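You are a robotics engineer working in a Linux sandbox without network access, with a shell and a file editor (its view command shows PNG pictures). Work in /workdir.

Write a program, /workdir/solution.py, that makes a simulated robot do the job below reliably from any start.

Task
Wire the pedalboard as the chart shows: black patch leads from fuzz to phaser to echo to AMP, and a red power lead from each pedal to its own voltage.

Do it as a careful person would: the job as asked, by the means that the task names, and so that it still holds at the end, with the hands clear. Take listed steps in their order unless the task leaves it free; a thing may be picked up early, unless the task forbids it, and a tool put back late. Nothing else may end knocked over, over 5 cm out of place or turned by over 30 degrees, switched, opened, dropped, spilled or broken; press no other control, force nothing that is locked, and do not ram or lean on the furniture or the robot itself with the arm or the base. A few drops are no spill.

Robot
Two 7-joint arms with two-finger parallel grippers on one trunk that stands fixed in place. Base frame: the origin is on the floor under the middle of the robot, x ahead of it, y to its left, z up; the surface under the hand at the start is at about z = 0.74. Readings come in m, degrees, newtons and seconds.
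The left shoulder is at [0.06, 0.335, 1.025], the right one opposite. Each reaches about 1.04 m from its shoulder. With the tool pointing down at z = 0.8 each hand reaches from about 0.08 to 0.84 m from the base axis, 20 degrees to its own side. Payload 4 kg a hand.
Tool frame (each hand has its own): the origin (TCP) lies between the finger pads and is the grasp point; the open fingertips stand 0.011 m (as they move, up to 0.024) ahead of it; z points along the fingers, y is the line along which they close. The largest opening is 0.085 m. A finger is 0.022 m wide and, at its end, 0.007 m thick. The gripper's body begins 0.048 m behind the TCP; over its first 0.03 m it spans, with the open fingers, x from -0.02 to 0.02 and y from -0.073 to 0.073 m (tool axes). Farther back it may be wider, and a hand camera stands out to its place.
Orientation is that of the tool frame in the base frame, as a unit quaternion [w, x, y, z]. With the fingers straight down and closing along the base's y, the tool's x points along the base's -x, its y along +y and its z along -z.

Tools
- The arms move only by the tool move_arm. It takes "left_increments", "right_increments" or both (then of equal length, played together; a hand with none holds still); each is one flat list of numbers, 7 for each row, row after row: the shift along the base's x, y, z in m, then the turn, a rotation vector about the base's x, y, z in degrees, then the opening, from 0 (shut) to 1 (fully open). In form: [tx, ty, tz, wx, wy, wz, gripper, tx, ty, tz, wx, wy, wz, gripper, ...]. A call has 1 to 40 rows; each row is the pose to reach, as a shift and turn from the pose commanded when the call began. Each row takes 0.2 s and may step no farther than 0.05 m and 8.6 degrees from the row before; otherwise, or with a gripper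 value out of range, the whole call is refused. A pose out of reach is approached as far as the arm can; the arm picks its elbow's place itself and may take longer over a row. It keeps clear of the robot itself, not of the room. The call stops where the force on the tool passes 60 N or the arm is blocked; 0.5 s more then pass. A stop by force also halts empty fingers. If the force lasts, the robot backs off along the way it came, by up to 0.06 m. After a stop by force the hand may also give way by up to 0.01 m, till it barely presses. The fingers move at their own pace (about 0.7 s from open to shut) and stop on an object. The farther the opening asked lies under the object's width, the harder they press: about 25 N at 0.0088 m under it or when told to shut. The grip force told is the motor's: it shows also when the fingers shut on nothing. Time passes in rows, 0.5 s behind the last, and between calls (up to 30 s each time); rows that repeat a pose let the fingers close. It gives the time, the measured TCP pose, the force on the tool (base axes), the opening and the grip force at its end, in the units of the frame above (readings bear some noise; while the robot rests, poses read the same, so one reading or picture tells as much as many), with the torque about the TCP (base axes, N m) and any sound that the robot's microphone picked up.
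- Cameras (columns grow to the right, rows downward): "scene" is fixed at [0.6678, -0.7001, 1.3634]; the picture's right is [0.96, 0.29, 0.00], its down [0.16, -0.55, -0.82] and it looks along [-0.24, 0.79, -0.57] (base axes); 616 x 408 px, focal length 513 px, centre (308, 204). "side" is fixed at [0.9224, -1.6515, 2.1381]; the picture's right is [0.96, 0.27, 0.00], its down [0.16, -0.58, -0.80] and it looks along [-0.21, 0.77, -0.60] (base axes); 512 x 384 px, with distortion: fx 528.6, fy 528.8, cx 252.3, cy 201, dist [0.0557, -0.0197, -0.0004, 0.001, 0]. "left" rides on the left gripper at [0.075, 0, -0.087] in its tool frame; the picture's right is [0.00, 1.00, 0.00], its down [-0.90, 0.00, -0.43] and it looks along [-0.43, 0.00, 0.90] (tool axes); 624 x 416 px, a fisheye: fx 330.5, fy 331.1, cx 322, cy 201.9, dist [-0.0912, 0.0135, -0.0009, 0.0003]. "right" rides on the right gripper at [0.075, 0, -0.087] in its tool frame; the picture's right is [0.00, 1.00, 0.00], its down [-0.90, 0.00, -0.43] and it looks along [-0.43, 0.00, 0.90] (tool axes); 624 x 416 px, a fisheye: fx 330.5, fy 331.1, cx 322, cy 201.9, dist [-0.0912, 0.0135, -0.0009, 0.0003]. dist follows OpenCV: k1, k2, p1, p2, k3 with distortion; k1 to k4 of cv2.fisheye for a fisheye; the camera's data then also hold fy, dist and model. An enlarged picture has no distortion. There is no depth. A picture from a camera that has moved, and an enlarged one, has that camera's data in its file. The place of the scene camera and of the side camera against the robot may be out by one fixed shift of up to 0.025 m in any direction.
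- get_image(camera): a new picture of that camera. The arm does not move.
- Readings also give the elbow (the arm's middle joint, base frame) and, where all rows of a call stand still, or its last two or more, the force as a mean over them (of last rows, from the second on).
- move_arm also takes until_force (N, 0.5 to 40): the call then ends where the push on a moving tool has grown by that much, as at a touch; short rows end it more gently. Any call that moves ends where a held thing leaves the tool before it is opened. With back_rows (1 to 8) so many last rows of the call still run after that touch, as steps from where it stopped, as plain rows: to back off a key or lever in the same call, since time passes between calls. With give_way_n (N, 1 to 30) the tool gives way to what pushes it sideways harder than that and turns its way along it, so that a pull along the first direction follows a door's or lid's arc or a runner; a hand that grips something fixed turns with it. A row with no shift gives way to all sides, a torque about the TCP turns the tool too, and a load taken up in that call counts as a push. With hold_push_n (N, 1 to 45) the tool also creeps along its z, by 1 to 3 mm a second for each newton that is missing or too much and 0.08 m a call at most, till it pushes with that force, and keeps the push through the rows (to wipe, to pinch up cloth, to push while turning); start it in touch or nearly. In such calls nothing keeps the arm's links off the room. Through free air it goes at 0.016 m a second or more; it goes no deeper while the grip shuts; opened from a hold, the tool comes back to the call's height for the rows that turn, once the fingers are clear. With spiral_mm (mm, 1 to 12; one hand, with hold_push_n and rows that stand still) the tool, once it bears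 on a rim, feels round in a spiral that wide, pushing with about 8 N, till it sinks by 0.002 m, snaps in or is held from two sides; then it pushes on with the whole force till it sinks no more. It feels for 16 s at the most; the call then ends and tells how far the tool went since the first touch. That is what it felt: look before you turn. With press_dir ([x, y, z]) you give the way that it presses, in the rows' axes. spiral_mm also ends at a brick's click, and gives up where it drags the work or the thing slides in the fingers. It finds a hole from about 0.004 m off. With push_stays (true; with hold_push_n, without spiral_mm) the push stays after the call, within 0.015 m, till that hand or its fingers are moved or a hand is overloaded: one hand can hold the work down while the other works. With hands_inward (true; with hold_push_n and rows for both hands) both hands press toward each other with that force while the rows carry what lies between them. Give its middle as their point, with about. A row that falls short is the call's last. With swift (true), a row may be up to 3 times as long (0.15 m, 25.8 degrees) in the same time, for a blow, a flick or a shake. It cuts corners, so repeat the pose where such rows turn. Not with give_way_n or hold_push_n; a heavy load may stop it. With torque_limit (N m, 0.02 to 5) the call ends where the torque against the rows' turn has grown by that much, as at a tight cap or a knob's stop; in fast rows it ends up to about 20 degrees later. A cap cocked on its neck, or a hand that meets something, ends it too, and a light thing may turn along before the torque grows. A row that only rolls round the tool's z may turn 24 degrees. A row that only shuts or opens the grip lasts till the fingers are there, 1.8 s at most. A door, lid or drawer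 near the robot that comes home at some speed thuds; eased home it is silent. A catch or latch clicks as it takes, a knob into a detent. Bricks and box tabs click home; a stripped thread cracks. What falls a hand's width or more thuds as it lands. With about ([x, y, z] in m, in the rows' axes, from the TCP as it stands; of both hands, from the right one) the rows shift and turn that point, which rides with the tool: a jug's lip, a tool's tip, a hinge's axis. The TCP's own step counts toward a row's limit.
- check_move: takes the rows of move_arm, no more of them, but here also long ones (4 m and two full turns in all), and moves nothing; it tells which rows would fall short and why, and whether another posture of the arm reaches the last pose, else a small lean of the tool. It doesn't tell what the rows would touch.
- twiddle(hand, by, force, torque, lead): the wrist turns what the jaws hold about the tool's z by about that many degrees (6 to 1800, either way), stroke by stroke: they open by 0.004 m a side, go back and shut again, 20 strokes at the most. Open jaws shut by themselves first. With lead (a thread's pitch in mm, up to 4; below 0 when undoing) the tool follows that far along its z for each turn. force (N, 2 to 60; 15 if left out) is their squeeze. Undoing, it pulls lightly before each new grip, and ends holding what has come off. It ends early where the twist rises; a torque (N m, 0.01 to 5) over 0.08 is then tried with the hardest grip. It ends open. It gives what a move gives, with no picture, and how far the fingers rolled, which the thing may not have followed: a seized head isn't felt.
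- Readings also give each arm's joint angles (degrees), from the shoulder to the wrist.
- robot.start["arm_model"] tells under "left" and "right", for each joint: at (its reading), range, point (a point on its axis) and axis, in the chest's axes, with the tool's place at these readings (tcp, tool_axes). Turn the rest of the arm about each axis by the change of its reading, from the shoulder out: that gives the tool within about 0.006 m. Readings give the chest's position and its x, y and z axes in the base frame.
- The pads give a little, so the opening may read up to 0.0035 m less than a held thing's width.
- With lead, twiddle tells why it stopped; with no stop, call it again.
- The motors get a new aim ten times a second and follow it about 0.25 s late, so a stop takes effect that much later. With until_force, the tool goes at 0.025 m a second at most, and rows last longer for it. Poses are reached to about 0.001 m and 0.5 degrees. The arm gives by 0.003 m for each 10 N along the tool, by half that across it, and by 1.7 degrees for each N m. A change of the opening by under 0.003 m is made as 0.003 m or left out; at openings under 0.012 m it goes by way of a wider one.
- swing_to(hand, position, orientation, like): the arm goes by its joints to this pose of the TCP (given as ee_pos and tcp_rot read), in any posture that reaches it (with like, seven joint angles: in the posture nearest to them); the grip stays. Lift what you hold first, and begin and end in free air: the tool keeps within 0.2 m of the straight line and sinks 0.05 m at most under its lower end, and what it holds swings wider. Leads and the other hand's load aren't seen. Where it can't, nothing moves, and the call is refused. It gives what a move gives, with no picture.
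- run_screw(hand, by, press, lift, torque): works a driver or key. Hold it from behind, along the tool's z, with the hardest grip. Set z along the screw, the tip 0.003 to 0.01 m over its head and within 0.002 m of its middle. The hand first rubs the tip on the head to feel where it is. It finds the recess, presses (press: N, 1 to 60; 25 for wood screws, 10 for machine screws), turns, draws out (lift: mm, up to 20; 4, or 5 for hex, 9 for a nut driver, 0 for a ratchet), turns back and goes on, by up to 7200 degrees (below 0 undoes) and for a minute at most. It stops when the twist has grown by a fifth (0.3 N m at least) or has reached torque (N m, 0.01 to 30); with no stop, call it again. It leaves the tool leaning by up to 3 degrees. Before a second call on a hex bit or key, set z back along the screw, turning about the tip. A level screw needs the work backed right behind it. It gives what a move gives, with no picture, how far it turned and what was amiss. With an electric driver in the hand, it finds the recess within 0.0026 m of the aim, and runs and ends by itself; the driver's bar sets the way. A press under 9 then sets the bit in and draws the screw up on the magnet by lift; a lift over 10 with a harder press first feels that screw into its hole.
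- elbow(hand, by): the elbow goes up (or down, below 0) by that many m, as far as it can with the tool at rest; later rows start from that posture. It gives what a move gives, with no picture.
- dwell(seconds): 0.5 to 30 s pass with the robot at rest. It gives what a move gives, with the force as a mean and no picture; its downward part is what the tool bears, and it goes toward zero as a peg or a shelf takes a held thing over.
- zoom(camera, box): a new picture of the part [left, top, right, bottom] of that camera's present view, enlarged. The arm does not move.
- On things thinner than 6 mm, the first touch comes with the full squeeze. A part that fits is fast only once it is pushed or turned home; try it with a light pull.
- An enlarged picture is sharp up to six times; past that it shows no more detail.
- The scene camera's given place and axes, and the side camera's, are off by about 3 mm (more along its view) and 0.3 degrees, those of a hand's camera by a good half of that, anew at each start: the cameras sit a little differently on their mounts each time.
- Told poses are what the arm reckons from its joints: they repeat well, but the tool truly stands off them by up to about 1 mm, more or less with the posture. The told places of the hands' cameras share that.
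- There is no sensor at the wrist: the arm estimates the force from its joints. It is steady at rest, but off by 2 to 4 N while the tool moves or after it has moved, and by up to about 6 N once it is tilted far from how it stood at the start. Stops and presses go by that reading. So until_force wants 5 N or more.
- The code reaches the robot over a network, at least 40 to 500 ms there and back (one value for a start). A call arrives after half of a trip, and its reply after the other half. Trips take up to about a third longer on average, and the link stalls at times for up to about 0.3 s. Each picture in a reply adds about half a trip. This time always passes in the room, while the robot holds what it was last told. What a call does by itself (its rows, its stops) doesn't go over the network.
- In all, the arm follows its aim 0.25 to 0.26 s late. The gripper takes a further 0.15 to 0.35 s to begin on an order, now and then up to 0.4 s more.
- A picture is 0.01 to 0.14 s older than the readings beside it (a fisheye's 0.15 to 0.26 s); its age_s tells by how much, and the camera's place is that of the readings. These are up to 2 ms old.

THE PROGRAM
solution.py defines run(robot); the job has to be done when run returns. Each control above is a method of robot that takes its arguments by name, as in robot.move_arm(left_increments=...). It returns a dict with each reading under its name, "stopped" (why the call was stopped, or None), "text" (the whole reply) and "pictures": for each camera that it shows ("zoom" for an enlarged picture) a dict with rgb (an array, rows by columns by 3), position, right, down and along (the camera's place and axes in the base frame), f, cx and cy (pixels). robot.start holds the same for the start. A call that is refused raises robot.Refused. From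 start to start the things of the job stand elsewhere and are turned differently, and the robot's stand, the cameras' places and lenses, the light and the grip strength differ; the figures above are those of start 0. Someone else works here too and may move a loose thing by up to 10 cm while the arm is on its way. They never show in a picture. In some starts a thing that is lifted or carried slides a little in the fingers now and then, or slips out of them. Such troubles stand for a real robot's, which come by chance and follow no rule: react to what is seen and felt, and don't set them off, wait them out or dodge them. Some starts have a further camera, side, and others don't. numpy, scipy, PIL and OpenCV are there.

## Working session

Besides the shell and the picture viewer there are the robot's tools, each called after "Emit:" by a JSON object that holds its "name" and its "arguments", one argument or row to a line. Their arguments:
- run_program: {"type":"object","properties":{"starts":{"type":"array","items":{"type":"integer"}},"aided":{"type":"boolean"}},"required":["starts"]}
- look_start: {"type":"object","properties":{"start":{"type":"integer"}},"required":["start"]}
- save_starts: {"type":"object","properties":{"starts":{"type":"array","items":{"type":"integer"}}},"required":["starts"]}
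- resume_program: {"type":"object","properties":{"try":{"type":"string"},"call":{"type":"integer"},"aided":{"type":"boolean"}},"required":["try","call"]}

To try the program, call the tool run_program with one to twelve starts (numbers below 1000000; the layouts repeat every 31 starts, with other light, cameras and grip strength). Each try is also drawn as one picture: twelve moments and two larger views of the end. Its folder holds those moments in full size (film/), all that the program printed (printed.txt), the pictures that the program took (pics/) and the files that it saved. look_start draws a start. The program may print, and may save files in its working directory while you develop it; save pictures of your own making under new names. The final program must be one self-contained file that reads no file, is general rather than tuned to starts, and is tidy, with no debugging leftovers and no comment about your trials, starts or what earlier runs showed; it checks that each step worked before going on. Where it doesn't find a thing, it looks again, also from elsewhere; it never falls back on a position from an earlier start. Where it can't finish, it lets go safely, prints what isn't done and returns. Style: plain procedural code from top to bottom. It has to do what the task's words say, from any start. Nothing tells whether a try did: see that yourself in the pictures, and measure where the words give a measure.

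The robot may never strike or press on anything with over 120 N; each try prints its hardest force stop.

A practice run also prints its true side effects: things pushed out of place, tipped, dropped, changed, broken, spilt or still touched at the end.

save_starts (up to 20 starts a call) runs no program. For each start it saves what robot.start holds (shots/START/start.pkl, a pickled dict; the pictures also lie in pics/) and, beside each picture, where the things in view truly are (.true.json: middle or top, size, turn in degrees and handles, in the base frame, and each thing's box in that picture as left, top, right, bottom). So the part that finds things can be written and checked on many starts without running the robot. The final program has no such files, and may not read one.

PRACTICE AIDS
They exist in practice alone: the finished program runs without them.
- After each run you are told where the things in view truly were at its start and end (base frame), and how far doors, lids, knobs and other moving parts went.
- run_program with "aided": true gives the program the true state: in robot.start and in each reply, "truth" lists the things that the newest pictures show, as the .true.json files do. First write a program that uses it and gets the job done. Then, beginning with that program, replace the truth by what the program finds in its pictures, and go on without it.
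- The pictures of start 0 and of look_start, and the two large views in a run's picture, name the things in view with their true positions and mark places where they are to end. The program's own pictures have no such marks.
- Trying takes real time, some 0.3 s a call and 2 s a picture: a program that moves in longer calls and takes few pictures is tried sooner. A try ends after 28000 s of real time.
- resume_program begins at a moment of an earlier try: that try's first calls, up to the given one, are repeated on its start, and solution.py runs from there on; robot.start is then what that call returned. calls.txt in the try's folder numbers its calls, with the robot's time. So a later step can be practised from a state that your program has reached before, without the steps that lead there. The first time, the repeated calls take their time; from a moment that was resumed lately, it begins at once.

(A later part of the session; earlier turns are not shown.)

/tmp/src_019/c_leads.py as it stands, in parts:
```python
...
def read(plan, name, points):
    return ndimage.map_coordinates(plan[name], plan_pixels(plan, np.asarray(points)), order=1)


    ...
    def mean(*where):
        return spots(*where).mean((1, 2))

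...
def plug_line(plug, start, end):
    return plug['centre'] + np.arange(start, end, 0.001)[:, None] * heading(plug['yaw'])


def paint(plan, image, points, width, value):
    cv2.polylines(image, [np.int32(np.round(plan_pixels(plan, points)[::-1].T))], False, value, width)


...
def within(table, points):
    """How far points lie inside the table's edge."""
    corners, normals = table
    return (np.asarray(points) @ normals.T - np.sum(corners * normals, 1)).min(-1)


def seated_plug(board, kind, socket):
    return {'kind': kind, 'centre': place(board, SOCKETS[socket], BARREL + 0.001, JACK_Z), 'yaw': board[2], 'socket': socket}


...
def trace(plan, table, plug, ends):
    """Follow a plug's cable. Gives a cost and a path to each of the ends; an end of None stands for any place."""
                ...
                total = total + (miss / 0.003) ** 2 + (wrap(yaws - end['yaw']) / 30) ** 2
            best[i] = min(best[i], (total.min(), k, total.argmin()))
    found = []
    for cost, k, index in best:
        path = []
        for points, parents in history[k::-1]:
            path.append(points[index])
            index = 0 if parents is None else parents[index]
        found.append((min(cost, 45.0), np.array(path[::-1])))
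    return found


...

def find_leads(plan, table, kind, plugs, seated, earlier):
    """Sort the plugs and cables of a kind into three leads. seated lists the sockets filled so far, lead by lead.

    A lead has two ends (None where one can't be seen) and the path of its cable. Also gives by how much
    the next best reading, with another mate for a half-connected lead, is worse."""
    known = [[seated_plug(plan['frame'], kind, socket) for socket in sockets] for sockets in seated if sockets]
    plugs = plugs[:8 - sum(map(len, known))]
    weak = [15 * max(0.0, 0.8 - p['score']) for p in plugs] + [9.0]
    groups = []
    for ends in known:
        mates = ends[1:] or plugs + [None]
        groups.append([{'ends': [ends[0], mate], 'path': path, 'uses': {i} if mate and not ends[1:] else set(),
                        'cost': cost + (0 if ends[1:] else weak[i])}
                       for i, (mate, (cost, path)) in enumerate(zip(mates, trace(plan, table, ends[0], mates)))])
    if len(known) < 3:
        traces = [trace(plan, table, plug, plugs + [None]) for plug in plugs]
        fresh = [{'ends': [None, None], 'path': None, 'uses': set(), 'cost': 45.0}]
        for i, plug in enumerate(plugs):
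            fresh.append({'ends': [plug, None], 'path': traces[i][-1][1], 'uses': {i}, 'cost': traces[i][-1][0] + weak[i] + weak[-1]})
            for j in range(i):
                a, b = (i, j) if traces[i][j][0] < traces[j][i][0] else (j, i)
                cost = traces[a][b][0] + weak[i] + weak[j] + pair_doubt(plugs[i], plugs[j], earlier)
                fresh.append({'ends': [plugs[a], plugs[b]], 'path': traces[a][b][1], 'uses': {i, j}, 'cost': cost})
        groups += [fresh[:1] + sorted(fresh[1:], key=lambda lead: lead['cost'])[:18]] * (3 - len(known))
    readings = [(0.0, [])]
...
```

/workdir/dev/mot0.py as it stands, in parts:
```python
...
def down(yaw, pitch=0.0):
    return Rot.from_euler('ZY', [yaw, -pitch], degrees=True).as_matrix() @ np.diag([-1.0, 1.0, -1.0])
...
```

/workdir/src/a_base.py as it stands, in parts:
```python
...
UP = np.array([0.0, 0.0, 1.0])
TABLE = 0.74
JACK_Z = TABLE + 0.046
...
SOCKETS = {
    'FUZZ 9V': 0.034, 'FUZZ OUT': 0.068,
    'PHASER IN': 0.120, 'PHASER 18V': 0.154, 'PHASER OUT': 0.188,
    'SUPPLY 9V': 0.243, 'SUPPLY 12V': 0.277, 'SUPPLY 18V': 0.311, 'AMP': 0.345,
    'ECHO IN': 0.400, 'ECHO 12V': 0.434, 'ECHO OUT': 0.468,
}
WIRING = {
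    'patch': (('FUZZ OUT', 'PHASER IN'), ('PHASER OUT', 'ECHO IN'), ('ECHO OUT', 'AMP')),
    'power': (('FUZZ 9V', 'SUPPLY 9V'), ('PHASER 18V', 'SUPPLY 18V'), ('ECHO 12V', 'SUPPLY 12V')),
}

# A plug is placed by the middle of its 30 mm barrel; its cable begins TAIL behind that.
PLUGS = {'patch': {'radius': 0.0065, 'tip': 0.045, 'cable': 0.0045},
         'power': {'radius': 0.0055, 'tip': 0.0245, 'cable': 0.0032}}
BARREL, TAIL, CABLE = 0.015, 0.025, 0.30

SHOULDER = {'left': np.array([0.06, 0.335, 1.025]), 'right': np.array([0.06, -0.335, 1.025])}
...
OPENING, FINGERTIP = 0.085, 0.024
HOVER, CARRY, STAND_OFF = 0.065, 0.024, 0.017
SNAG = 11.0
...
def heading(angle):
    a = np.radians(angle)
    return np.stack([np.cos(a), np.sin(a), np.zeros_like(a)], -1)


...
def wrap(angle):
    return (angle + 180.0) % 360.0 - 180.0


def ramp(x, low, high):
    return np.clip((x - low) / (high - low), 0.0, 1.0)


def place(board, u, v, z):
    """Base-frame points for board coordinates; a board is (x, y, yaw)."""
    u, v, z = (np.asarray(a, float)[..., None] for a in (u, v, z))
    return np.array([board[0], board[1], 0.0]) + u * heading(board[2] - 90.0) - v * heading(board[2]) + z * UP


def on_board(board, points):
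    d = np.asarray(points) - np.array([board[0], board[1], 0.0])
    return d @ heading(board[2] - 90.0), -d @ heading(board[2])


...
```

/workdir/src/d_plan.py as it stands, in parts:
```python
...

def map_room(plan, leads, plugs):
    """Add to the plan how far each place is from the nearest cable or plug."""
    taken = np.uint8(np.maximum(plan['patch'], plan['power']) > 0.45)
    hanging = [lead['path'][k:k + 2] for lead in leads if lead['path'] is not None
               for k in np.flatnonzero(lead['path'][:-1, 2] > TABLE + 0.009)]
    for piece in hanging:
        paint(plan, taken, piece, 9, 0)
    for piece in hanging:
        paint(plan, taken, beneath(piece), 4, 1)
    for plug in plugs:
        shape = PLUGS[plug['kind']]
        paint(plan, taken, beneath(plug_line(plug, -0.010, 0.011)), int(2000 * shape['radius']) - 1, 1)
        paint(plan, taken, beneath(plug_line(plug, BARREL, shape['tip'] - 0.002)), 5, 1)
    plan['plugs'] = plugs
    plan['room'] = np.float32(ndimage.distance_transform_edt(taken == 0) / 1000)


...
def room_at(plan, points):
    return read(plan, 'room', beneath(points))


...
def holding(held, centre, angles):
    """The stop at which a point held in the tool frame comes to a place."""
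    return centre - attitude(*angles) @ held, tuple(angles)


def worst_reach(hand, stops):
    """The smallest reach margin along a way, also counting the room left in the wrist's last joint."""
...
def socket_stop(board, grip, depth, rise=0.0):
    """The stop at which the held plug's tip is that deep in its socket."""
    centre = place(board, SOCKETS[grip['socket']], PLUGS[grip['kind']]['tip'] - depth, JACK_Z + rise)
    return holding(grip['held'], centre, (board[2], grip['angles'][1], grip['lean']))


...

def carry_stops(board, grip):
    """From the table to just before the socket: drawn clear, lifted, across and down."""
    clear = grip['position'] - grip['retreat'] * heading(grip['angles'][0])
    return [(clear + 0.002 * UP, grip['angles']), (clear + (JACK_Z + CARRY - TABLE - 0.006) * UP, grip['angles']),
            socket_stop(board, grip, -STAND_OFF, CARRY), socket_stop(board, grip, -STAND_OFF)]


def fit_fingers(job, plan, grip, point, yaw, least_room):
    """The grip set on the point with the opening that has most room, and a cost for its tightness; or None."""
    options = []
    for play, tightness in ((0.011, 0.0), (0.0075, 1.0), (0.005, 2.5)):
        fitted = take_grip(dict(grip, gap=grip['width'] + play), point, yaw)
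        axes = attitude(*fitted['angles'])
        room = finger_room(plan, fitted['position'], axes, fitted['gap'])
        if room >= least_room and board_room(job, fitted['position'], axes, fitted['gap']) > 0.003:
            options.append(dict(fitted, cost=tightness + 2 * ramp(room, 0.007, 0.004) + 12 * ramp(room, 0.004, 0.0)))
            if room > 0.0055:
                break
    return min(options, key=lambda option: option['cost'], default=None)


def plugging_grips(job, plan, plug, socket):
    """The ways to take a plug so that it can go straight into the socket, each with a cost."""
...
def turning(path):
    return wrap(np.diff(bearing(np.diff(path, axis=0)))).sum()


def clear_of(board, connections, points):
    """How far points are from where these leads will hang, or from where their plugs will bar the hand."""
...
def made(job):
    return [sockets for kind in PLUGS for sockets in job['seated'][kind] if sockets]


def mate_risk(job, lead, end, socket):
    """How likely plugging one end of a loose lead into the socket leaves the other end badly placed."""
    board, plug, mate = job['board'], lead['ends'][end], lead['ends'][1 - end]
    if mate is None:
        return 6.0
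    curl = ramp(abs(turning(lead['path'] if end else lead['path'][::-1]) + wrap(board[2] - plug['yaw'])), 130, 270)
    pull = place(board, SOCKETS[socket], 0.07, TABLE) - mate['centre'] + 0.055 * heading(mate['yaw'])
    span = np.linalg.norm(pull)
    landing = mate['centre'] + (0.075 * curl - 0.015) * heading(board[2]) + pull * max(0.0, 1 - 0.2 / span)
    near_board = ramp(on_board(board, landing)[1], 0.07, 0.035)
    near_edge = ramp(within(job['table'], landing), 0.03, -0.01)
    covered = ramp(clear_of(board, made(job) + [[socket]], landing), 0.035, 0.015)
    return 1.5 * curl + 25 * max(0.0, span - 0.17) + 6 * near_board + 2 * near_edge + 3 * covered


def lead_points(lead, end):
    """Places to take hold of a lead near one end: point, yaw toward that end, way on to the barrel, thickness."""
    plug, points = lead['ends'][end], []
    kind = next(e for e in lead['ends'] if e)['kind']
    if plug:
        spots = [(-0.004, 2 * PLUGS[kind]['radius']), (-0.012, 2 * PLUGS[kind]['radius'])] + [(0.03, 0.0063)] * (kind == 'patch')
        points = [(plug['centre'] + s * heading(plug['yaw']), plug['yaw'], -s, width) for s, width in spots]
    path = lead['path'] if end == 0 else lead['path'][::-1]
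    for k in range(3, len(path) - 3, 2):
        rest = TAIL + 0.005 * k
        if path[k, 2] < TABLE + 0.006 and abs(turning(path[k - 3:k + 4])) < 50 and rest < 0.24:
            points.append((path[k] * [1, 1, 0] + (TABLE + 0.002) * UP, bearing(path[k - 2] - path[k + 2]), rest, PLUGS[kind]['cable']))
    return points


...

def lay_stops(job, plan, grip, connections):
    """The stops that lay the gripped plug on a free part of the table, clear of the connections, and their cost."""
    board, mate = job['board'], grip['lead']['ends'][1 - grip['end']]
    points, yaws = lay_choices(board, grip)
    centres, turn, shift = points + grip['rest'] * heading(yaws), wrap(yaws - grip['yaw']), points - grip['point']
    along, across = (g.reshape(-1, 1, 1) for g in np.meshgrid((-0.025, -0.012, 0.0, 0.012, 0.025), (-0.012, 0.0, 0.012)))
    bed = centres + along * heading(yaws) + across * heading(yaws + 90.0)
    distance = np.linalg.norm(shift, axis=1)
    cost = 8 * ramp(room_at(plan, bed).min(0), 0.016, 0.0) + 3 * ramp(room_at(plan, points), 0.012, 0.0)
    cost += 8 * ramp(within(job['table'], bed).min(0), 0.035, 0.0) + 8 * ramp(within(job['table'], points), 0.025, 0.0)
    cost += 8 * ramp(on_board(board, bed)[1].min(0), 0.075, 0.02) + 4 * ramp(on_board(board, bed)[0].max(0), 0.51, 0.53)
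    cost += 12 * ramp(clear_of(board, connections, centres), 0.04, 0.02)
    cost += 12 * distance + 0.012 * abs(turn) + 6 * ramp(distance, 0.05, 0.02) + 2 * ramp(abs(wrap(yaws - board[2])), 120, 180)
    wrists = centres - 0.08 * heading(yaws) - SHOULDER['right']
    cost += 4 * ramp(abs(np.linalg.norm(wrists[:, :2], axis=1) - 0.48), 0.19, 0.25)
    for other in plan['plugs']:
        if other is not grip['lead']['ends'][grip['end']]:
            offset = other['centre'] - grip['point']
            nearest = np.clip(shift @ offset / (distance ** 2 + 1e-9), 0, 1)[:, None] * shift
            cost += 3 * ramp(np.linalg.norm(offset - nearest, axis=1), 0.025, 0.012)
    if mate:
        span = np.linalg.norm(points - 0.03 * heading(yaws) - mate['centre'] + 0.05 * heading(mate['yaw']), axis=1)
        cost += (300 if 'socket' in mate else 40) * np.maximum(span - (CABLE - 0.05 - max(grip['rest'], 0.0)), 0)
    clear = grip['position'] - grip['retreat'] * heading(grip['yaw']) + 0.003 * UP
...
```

View /tmp/a.png

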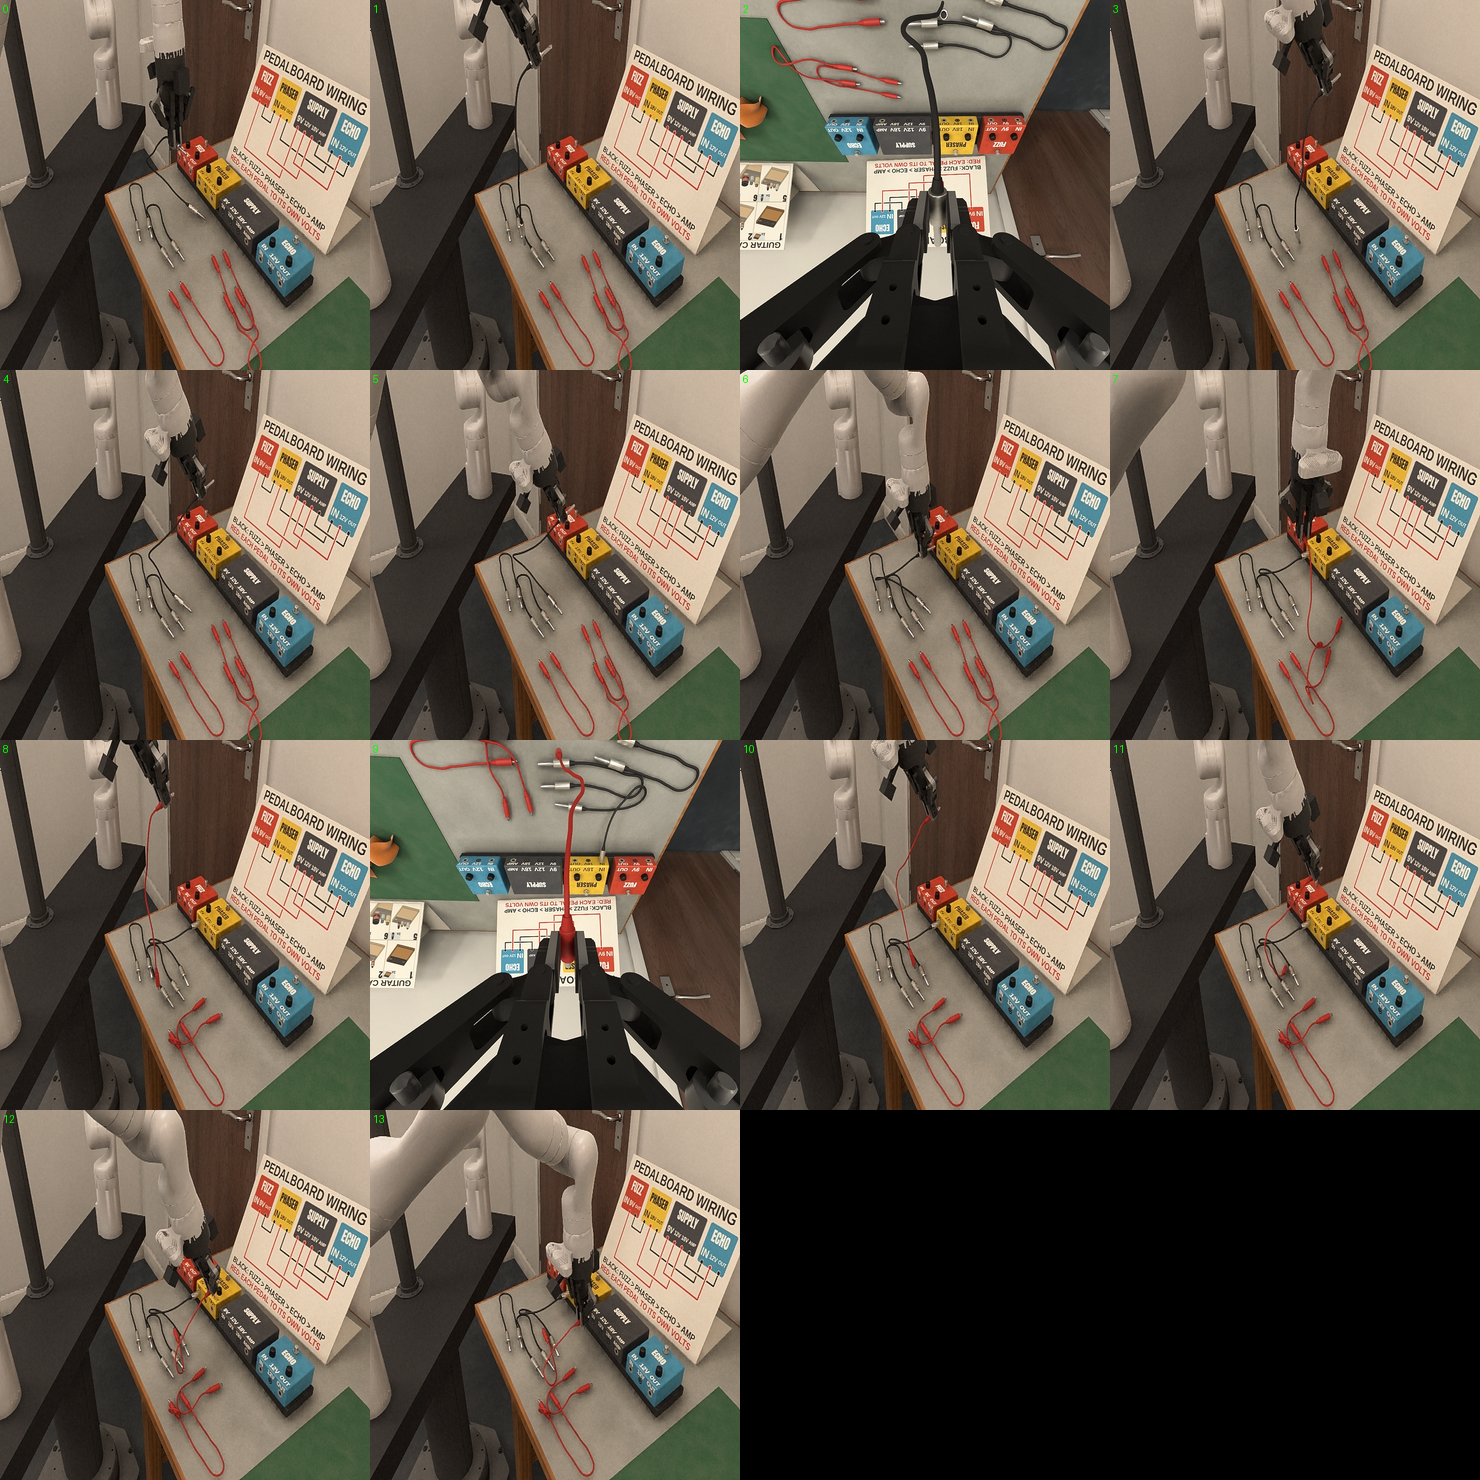

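View /tmp/b.png

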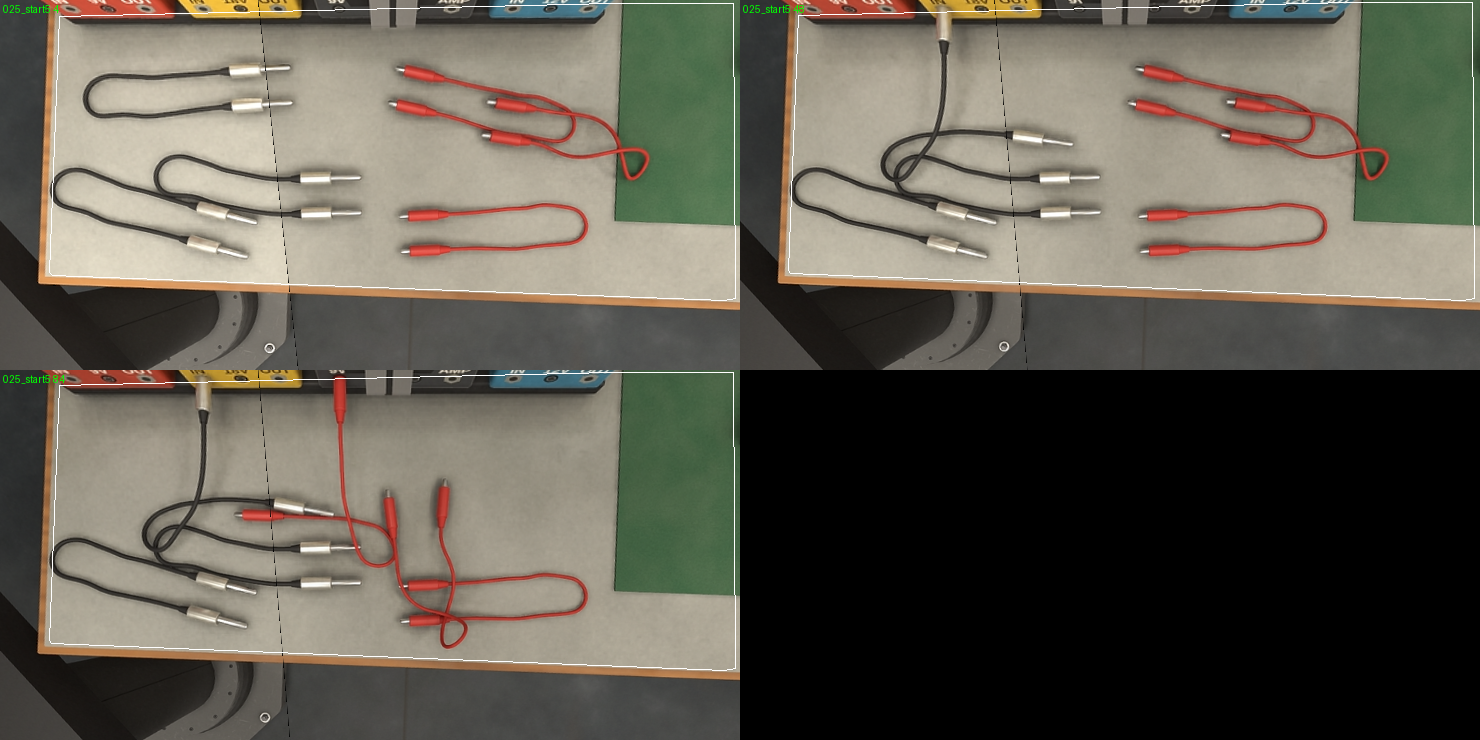

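```bash
cd /workdir; rm -rf /tmp/src_024; cp -r src /tmp/src_024
python3 - <<'E'
s=open('/workdir/src/d_plan.py').read()
# room map keeps its mask so that one lead can be left out
s=s.replace('''def map_room(plan, leads, plugs):
    """Add to the plan how far each place is from the nearest cable or plug."""
''','''def map_room(plan, leads, plugs):
    """Add to the plan the places taken by cables and plugs, and how far each place is from them."""
''')
s=s.replace('''    plan['plugs'] = plugs
    plan['room'] = np.float32(ndimage.distance_transform_edt(taken == 0) / 1000)
''','''    plan.update(plugs=plugs, taken=taken, room=ndimage.distance_transform_edt(taken == 0) / 1000)


def without(plan, lead):
    """The plan with the room that there will be once the lead is lifted."""
    taken = plan['taken'].copy()
    paint(plan, taken, lead['path'], 11, 0)
    for plug in filter(None, lead['ends']):
        paint(plan, taken, plug_line(plug, -TAIL, PLUGS[plug['kind']]['tip']), 19, 0)
    return dict(plan, room=ndimage.distance_transform_edt(taken == 0) / 1000)
''')
a=s.index('def carry_stops('); b=s.index('def fit_fingers(')
s=s[:a]+'''def hoist_stops(board, grip):
    """Up till the whole lead hangs free, then down so that its other plug comes to lie on its bed."""
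    centre, yaw = grip['landing']
    shape, angles = PLUGS[grip['kind']], (board[2], 28.0, 0.0)
    start = grip['plug']['centre'] - grip['retreat'] * heading(grip['angles'][0])
    foot = centre + (shape['tip'] - 0.006) * heading(yaw) + shape['droop'] * heading(board[2])
    slant = grip['slant'] * (foot - start)
    stops = [holding(grip['held'], start + 0.6 * slant + 0.19 * UP, grip['angles']),
             holding(grip['held'], start + slant + HOIST * UP, angles)]
    for back, height in ((0.0, HOIST), (0.0, HOIST - 0.055), (0.06, 0.215), (0.10, 0.145)):
        stops.append(holding(grip['held'], foot - back * heading(yaw) + height * UP, angles))
    return stops + [socket_stop(board, grip, -STAND_OFF, 0.07)]


def carry_stops(board, grip):
    """From the table to just before the socket: drawn clear, lifted, hoisted if the lead is loose, across and down."""
    clear = grip['position'] - grip['retreat'] * heading(grip['angles'][0])
    stops = [(clear + 0.002 * UP, grip['angles']), (clear + (JACK_Z + CARRY - TABLE - 0.006) * UP, grip['angles'])]
    stops += hoist_stops(board, grip) if 'landing' in grip else []
    return stops + [socket_stop(board, grip, -STAND_OFF, CARRY), socket_stop(board, grip, -STAND_OFF)]


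'''+s[b:]
a=s.index('def mate_risk('); b=s.index('def lead_points(')
s=s[:a]+'''def exposure(board, lead, connections):
    """How surely these connections will leave neither plug of a loose lead where it can be taken, from 0 to 1."""
    centres = np.array([plug['centre'] for plug in lead['ends'] if plug])
    return np.maximum(ramp(clear_of(board, connections, centres), 0.04, 0.02), ramp(on_board(board, centres)[1], 0.064, 0.054)).min()


def bed_costs(job, plan, centres, yaws, connections):
    """How badly plugs would lie at these places: crowded, near an edge or the board, covered or hard to reach."""
    board = job['board']
    along, across = (g.reshape(-1, 1, 1) for g in np.meshgrid((-0.025, -0.012, 0.0, 0.012, 0.025), (-0.012, 0.0, 0.012)))
    bed = centres + along * heading(yaws) + across * heading(yaws + 90.0)
    (u, v), room = on_board(board, bed), room_at(plan, bed)
    cost = 5 * ramp(room.min(0), 0.016, 0.0) + 5 * ramp(room, 0.03, 0.0).mean(0) + 12 * ramp(clear_of(board, connections, centres), 0.04, 0.02)
    cost += 10 * ramp(within(job['table'], bed).min(0), 0.04, 0.0) + 10 * ramp(v.min(0), 0.075, 0.03) + 4 * ramp(u.max(0), 0.51, 0.53)
    spans = {hand: np.linalg.norm((centres - 0.04 * heading(yaws) - SHOULDER[hand])[:, :2], axis=1) for hand in SHOULDER}
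    return cost + np.minimum(6 * ramp(abs(spans['right'] - 0.485), 0.2, 0.25), 2.5 + 6 * ramp(spans['left'], 0.64, 0.7))


def landings(job, plan, lead, socket):
    """Beds for the other plug of a lead that is hoisted to the socket, best first, each with its cost."""
    board = job['board']
    u, v, turn = (g.ravel() for g in np.meshgrid(np.arange(-0.03, 0.53, 0.01), np.arange(0.07, 0.26, 0.01), np.arange(-135, 136, 15)))
    centres, yaws = place(board, u, v, TABLE + 0.006), board[2] + turn
    bends = centres - 0.15 * heading(yaws)
    strain = np.linalg.norm(bends - place(board, SOCKETS[socket], 0.15, TABLE + 0.006), axis=1)
    near = (strain < 0.13) & (np.hypot(u - SOCKETS[socket], v - 0.04) < 0.25)
    cost = bed_costs(job, without(plan, lead), centres[near], yaws[near], made(job))
    cost += 4 * ramp(strain[near], 0.06, 0.13) + 2 * ramp(abs(turn[near]), 90, 135) + 2 * ramp(within(job['table'], bends[near]), 0.0, -0.05)
    return [(cost[i], (centres[near][i], yaws[near][i])) for i in np.argsort(cost)[:400]]


def hoisting(board, grip, beds):
    """The grip with the best of the beds that the arm can serve, or None."""
    for cost, landing in beds:
        option = dict(grip, landing=landing, slant=1.0, cost=grip['cost'] + cost)
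        if worst_reach(grip['hand'], hoist_stops(board, option)[2:]) > 0.01:
            for slant in (0.0, 0.3, 0.6, 1.0, 1.4):
                if worst_reach(grip['hand'], carry_stops(board, dict(option, slant=slant))[1:5]) > 0.004:
                    return dict(option, slant=slant)
    return None


def first_end_grips(job, plan, lead, end, socket, sockets):
    """The ways to hoist a loose lead by one end and plug that into the socket, one of the connection's two."""
    board, kind = job['board'], lead['ends'][end]['kind']
    grips = sorted(plugging_grips(job, plan, lead['ends'][end], socket), key=lambda grip: grip['cost'])
    if not grips:
        return []
    mate_on_right = (turning(lead['path']) > 0) == (end == 0)
    twisted = mate_on_right == (SOCKETS[socket] == max(SOCKETS[s] for s in sockets))
    urgency = 3 * exposure(board, lead, made(job) + list(WIRING[kind][:2])) - 8 * on_board(board, lead['path'])[1].mean()
    beds = landings(job, plan, lead, socket)
    best = [hoisting(board, grip, beds) for hand in SHOULDER for grip in [g for g in grips if g['hand'] == hand][:3]]
    return [dict(grip, cost=grip['cost'] + 1.5 * twisted - urgency) for grip in best if grip]


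'''+s[b:]
a=s.index("    along, across = (g.reshape(-1, 1, 1)", s.index('def lay_stops(')); b=s.index("    for other in plan['plugs']:")
s=s[:a]+'''    distance = np.linalg.norm(shift, axis=1)
    cost = bed_costs(job, plan, centres, yaws, connections) + 3 * ramp(room_at(plan, points), 0.012, 0.0)
    cost += 8 * ramp(within(job['table'], points), 0.025, 0.0) + 2 * ramp(abs(wrap(yaws - board[2])), 120, 180)
    cost += 16 * distance + 0.02 * abs(turn) + 6 * ramp(distance, 0.04, 0.02)
'''+s[b:]
open('/workdir/src/d_plan.py','w').write(s)

s=open('/workdir/src/a_base.py').read()
s=s.replace('''# A plug is placed by the middle of its 30 mm barrel; its cable begins TAIL behind that.
PLUGS = {'patch': {'radius': 0.0065, 'tip': 0.045, 'cable': 0.0045},
         'power': {'radius': 0.0055, 'tip': 0.0245, 'cable': 0.0032}}''','''# A plug is placed by the middle of its 30 mm barrel; its cable begins TAIL behind that.
# A lead that is held up by one plug hangs down droop behind it.
PLUGS = {'patch': {'radius': 0.0065, 'tip': 0.045, 'cable': 0.0045, 'droop': 0.076},
         'power': {'radius': 0.0055, 'tip': 0.0245, 'cable': 0.0032, 'droop': 0.066}}''')
s=s.replace("HOVER, CARRY, STAND_OFF = 0.065, 0.024, 0.017","HOVER, CARRY, HOIST, STAND_OFF = 0.065, 0.024, 0.36, 0.017")
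open('/workdir/src/a_base.py','w').write(s)

s=open('/workdir/src/c_leads.py').read()
s=s.replace("found.append((min(cost, 45.0), np.array(path[::-1])))","found.append((min(cost, 30.0), np.array(path[::-1])))")
a=s.index('def find_leads('); b=s.index("    if len(known) < 3:")
s=s[:a]+'''def find_leads(plan, table, kind, plugs, seated, earlier, expected):
    """Sort the plugs and cables of a kind into three leads. seated lists the sockets filled so far, lead by lead,
    and expected tells by socket where the other end of a half-connected lead was laid.

    A lead has two ends (None where one can't be seen) and the path of its cable. Also gives by how much
    the next best reading, with another mate for a half-connected lead, is worse."""
    known = [[seated_plug(plan['frame'], kind, socket) for socket in sockets] for sockets in seated if sockets]
    plugs = plugs[:8 - sum(map(len, known))]
    weak = [15 * max(0.0, 0.8 - p['score']) - 10 * ramp(p['score'], 0.6, 0.85) for p in plugs] + [9.0]
    groups = []
    for ends in known:
        mates, spot = ends[1:] or plugs + [None], expected.get(ends[0]['socket'])
        astray = [0.0 if spot is None else 8 * ramp(np.linalg.norm(m['centre'] - spot), 0.03, 0.09) if m else 8.0 for m in mates]
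        groups.append([{'ends': [ends[0], mate], 'path': path, 'uses': {i} if mate and not ends[1:] else set(),
                        'cost': cost + (0 if ends[1:] else weak[i] + astray[i])}
                       for i, (mate, (cost, path)) in enumerate(zip(mates, trace(plan, table, ends[0], mates)))])
'''+s[b:]
s=s.replace("'uses': set(), 'cost': 45.0}]","'uses': set(), 'cost': 36.0}]")
open('/workdir/src/c_leads.py','w').write(s)
E
grep -n "def seat_score" -A9 src/c_leads.py
```

```text
169:def seat_score(plan, board, kind, socket):
170-    """How much it looks as if a plug stood in the socket, from 0 to 1."""
171-    u, v = np.meshgrid(SOCKETS[socket] + np.arange(-0.006, 0.0061, 0.001), np.arange(0.022, 0.048, 0.002), indexing='ij')
172-    marks = np.minimum(*(read(plan, kind, place(board, u + side, v, JACK_Z)) for side in (-0.001, 0.001)))
173-    if kind == 'patch':
174-        marks = np.where(v > 0.032, marks, 0.0) * 1.8
175-    return min(marks.mean(1).max(), 1.0)
176-
177-
178-def cable_heights(first, second, lengths):
```

```bash
cd /workdir; wc -l src/*.py; cat src/a_base.py
```

```text
  244 src/a_base.py
   77 src/b_board.py
  281 src/c_leads.py
  347 src/d_plan.py
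  422 src/e_act.py
 1371 total
"""Wire the pedalboard: three black patch leads, then three red power leads."""
import itertools

import cv2
import numpy as np
from scipy import ndimage, optimize, spatial
from scipy.spatial.transform import Rotation

UP = np.array([0.0, 0.0, 1.0])
TABLE = 0.74
JACK_Z = TABLE + 0.046
BOX_Z = (TABLE + 0.030, TABLE + 0.070)

# The board's frame: u runs along the sockets from FUZZ IN, v points out of their face.
PEDALS = (0.034, 0.154, 0.434)
SOCKETS = {
    'FUZZ 9V': 0.034, 'FUZZ OUT': 0.068,
    'PHASER IN': 0.120, 'PHASER 18V': 0.154, 'PHASER OUT': 0.188,
    'SUPPLY 9V': 0.243, 'SUPPLY 12V': 0.277, 'SUPPLY 18V': 0.311, 'AMP': 0.345,
    'ECHO IN': 0.400, 'ECHO 12V': 0.434, 'ECHO OUT': 0.468,
}
WIRING = {
    'patch': (('FUZZ OUT', 'PHASER IN'), ('PHASER OUT', 'ECHO IN'), ('ECHO OUT', 'AMP')),
    'power': (('FUZZ 9V', 'SUPPLY 9V'), ('PHASER 18V', 'SUPPLY 18V'), ('ECHO 12V', 'SUPPLY 12V')),
}

# A plug is placed by the middle of its 30 mm barrel; its cable begins TAIL behind that.
# A lead that is held up by one plug hangs down droop behind it.
PLUGS = {'patch': {'radius': 0.0065, 'tip': 0.045, 'cable': 0.0045, 'droop': 0.076},
         'power': {'radius': 0.0055, 'tip': 0.0245, 'cable': 0.0032, 'droop': 0.066}}
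BARREL, TAIL, CABLE = 0.015, 0.025, 0.30

SHOULDER = {'left': np.array([0.06, 0.335, 1.025]), 'right': np.array([0.06, -0.335, 1.025])}
PARKED = {'left': np.array([0.22, 0.62, 1.14]), 'right': np.array([0.30, -0.68, 1.14])}
UPPER_ARM, FOREARM, HAND = 0.421, 0.314, 0.3095
CAMERA = np.array([0.075, 0.0, -0.087])
OPENING, FINGERTIP = 0.085, 0.024
HOVER, CARRY, HOIST, STAND_OFF = 0.065, 0.024, 0.36, 0.017
SNAG = 11.0
TILTS = [(pitch, 0) for pitch in (0, 15, -15, 30)] + [(0, roll) for roll in (9, -9, 15, -15, 20, -20)]

now = {'snapped': False}
lenses = {}


# ---------------------------------------------------------------- geometry

def heading(angle):
    a = np.radians(angle)
    return np.stack([np.cos(a), np.sin(a), np.zeros_like(a)], -1)


def bearing(d):
    return np.degrees(np.arctan2(d[..., 1], d[..., 0]))


def wrap(angle):
    return (angle + 180.0) % 360.0 - 180.0


def ramp(x, low, high):
    return np.clip((x - low) / (high - low), 0.0, 1.0)


def place(board, u, v, z):
    """Base-frame points for board coordinates; a board is (x, y, yaw)."""
    u, v, z = (np.asarray(a, float)[..., None] for a in (u, v, z))
    return np.array([board[0], board[1], 0.0]) + u * heading(board[2] - 90.0) - v * heading(board[2]) + z * UP


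def on_board(board, points):
    d = np.asarray(points) - np.array([board[0], board[1], 0.0])
    return d @ heading(board[2] - 90.0), -d @ heading(board[2])


def attitude(yaw, pitch=0.0, roll=0.0):
    """Tool axes: fingers down, camera behind the heading, fingertips pitched ahead and rolled about it."""
    return Rotation.from_euler('ZXY', [yaw, roll, -pitch], degrees=True).as_matrix() @ np.diag([-1.0, 1.0, -1.0])


def project(picture, points):
    d = np.asarray(points, float) - np.asarray(picture['position'])
    x, y, z = (d @ np.asarray(picture[axis]) for axis in ('right', 'down', 'along'))
    if picture.get('model') == 'fisheye':
        r = np.hypot(x, y) + 1e-12
        t = np.arctan2(r, z)
        scale = t * np.polyval([*picture['dist'][::-1], 1.0], t * t) / r
    else:
        scale = 1.0 / np.maximum(z, 1e-6)
        if picture.get('dist') is not None:
            k1, k2 = picture['dist'][:2]
            scale = scale * np.polyval([k2, k1, 1.0], np.minimum((x * x + y * y) * scale ** 2, 2.0))
    return np.stack([picture['f'] * x * scale + picture['cx'],
                     picture.get('fy', picture['f']) * y * scale + picture['cy']], -1)


def sample(picture, image, points, outside=0.0):
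    """An image's values where a grid of points shows in the picture."""
    pixels = np.float32(np.clip(project(picture, points), -1e4, 1e4))
    return cv2.remap(image, pixels[..., 0], pixels[..., 1], cv2.INTER_LINEAR, borderValue=(outside,) * 4)


# ---------------------------------------------------------------- moving

def note(reply):
    now.update(reply, snapped=now['snapped'] or 'heard: snap' in reply.get('text', ''))
    return reply


def tool_pose(hand):
    w, x, y, z = now[hand + '_tcp_rot']
    return np.array(now[hand + '_ee_pos']), Rotation.from_quat([x, y, z, w]).as_matrix()


def tool_angles(hand):
    yaw, roll, pitch = Rotation.from_matrix(tool_pose(hand)[1] @ np.diag([-1.0, 1.0, -1.0])).as_euler('ZXY', degrees=True)
    return np.array([yaw, -pitch, roll])


def reach_margin(hand, position, axes):
    """How far (m) the wrist is inside the arm's working range; negative outside it."""
    d = position - HAND * axes[:, 2] - SHOULDER[hand]
    span = np.linalg.norm(d)
    margin = min(0.728 - span, span - 0.248)
    if margin < 0:
        return margin
    lift = UP - d * d[2] / span ** 2
    bend = np.arccos((span ** 2 + FOREARM ** 2 - UPPER_ARM ** 2) / (2 * span * FOREARM))
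    forearm = np.cos(bend) * d / span - np.sin(bend) * lift / np.linalg.norm(lift)
    return min(margin, 0.004 * (115.0 - np.degrees(np.arccos(np.clip(forearm @ axes[:, 2], -1, 1)))))


def middle_yaw(hand, position):
    return bearing(position - SHOULDER[hand]) + (20.0 if hand == 'right' else -20.0)


def wound_yaw(hand, position, yaw):
    """The yaw, counted so that turning to it keeps the last joint away from its stop."""
    middle = middle_yaw(hand, position)
    return middle + wrap(yaw - middle)


def rows_to(hand, poses, gap):
    position, axes = tool_pose(hand)
    rows = []
    for p, angles in poses:
        turn = Rotation.from_matrix(attitude(*angles) @ axes.T).as_rotvec(degrees=True)
        rows += [*(p - position), *turn, min(gap / OPENING, 1.0)]
    return {hand + '_increments': [float(x) for x in rows]}


def route(hand, stops, step, turn):
    """Poses in small steps from where the hand is through the stops, each a position and three angles."""
    position, angles = tool_pose(hand)[0], tool_angles(hand)
    angles[0] = wound_yaw(hand, position, angles[0])
    poses = []
    for goal, goal_angles in stops:
        goal_angles = np.array([wound_yaw(hand, goal, goal_angles[0]), *goal_angles[1:]])
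        count = int(max(np.linalg.norm(goal - position) / step, np.linalg.norm(goal_angles - angles) / turn)) + 1
        for t in np.arange(1, count + 1) / count:
            poses.append((position + t * (goal - position), angles + t * (goal_angles - angles)))
        position, angles = goal, goal_angles
    return poses


def go(robot, hand, stops, gap, step=0.04, turn=8.0, settle=1, **options):
    """Move through the stops; tell whether the hand arrived."""
    poses = route(hand, stops, step, turn)
    poses += poses[-1:] * settle
    for first in range(0, len(poses), 20):
        part = poses[first:first + 20]
        reply = note(robot.move_arm(**rows_to(hand, part, gap), **options))
        if reply['stopped'] or np.linalg.norm(tool_pose(hand)[0] - part[-1][0]) > 0.006:
            log('go failed', hand, part[-1], tool_pose(hand)[0], now[hand + '_joint angles'], brief(reply))  #D
            return False
    return True


def nudge(robot, hand, shift, gap, rows=1, turn=np.zeros(3)):
    """Shift and turn the aim from where it was last commanded, as is needed in contact."""
    flat = [float(x) for k in range(1, rows + 1) for x in (*(shift * k / rows), *(turn * k / rows), gap / OPENING)]
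    return note(robot.move_arm(**{hand + '_increments': flat}))


def can_follow(robot, hand, stops):
    poses = route(hand, stops, 0.12, 35.0)[:40]
    reply = robot.check_move(**rows_to(hand, poses, 0.03))
    if 'fall short' in reply['text']: log('check_move', reply['text'][:400])  #D
    return 'fall short' not in reply['text']


def flip_wrist(robot, hand):
    """Take the wrist's mirrored posture, in which it turns freely both ways from straight ahead."""
    outward = tool_pose(hand)[0] - SHOULDER[hand]
    raised = SHOULDER[hand] + 0.40 * heading(bearing(outward)) + 0.13 * UP
    go(robot, hand, [(raised, (0, 0, 0))], 0.0, settle=0)
    side = np.sign(SHOULDER[hand][1])
    for x, y, swivel in ((0.46, 0.20, -55), (0.50, 0.22, -65), (0.44, 0.14, -45), (0.42, 0.24, -80)):
        pose = dict(hand=hand, position=[x, side * y, 1.15], orientation=[0, 0, 1, 0])
        for postures in (['mirrored'], ['plain', 'mirrored']):
            try:
                for posture in postures:
                    wrist = [-157, -90, -35] if posture == 'mirrored' else [23, 90, 145]
                    note(robot.swing_to(like=[-20, 25, swivel, 70] + wrist, **pose))
            except robot.Refused:
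                log('swing refused', hand, x, postures)  #D
                continue
            if now[hand + '_joint angles'][5] < 0:
                return True
    return False


def mount(hand, picture):
    """A hand camera's place and axes in its tool frame."""
    position, axes = tool_pose(hand)
    found = {axis: np.asarray(picture[axis]) @ axes for axis in ('right', 'down', 'along')}
    return dict(picture, position=(picture['position'] - position) @ axes, fix=np.zeros(3), **found)


def zoom_on(robot, hand, points):
    """An enlarged picture of the part of the hand camera's view that holds the points."""
    position, axes = tool_pose(hand)
    lens = lenses[hand]
    pixels = project(lens, (np.asarray(points) - position) @ axes)
    size = np.array(lens['rgb'].shape[1::-1])
    side = np.clip(np.ptp(pixels, axis=0).max(), 110, size.min())
    corner = np.clip((pixels.min(0) + pixels.max(0) - side) / 2, 0, size - side)
    picture = note(robot.zoom(camera=hand, box=[int(x) for x in (*corner, *(corner + side))]))['pictures']['zoom']
    return keep(dict(picture, position=picture['position'] + axes @ lens['fix']), hand)  #D
    return dict(picture, position=picture['position'] + axes @ lens['fix'])


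def true_camera(robot, hand):
    """Correct the camera's place by where it sees the slit between the shut fingers."""
    position, axes = tool_pose(hand)
    z, y = np.mgrid[-0.03:0.03:0.0001, -0.012:0.012:0.0001]
    grid = position + np.dstack([np.full_like(z, 0.011), y, z]) @ axes.T
    picture = zoom_on(robot, hand, grid[::599, ::239].reshape(-1, 3))
    across = ndimage.gaussian_filter1d(sample(picture, np.float32(picture['rgb']).mean(2), grid)[280:440].mean(0), 4)
    slit = (np.minimum(np.roll(across, 22), np.roll(across, -22)) - across)[70:170]
    if slit.max() > 0.2 * across.max():
        lenses[hand]['fix'][1] -= y[0, 70 + slit.argmax()]
    log('camera', hand, lenses[hand]['fix'], slit.max() / across.max())  #D
```

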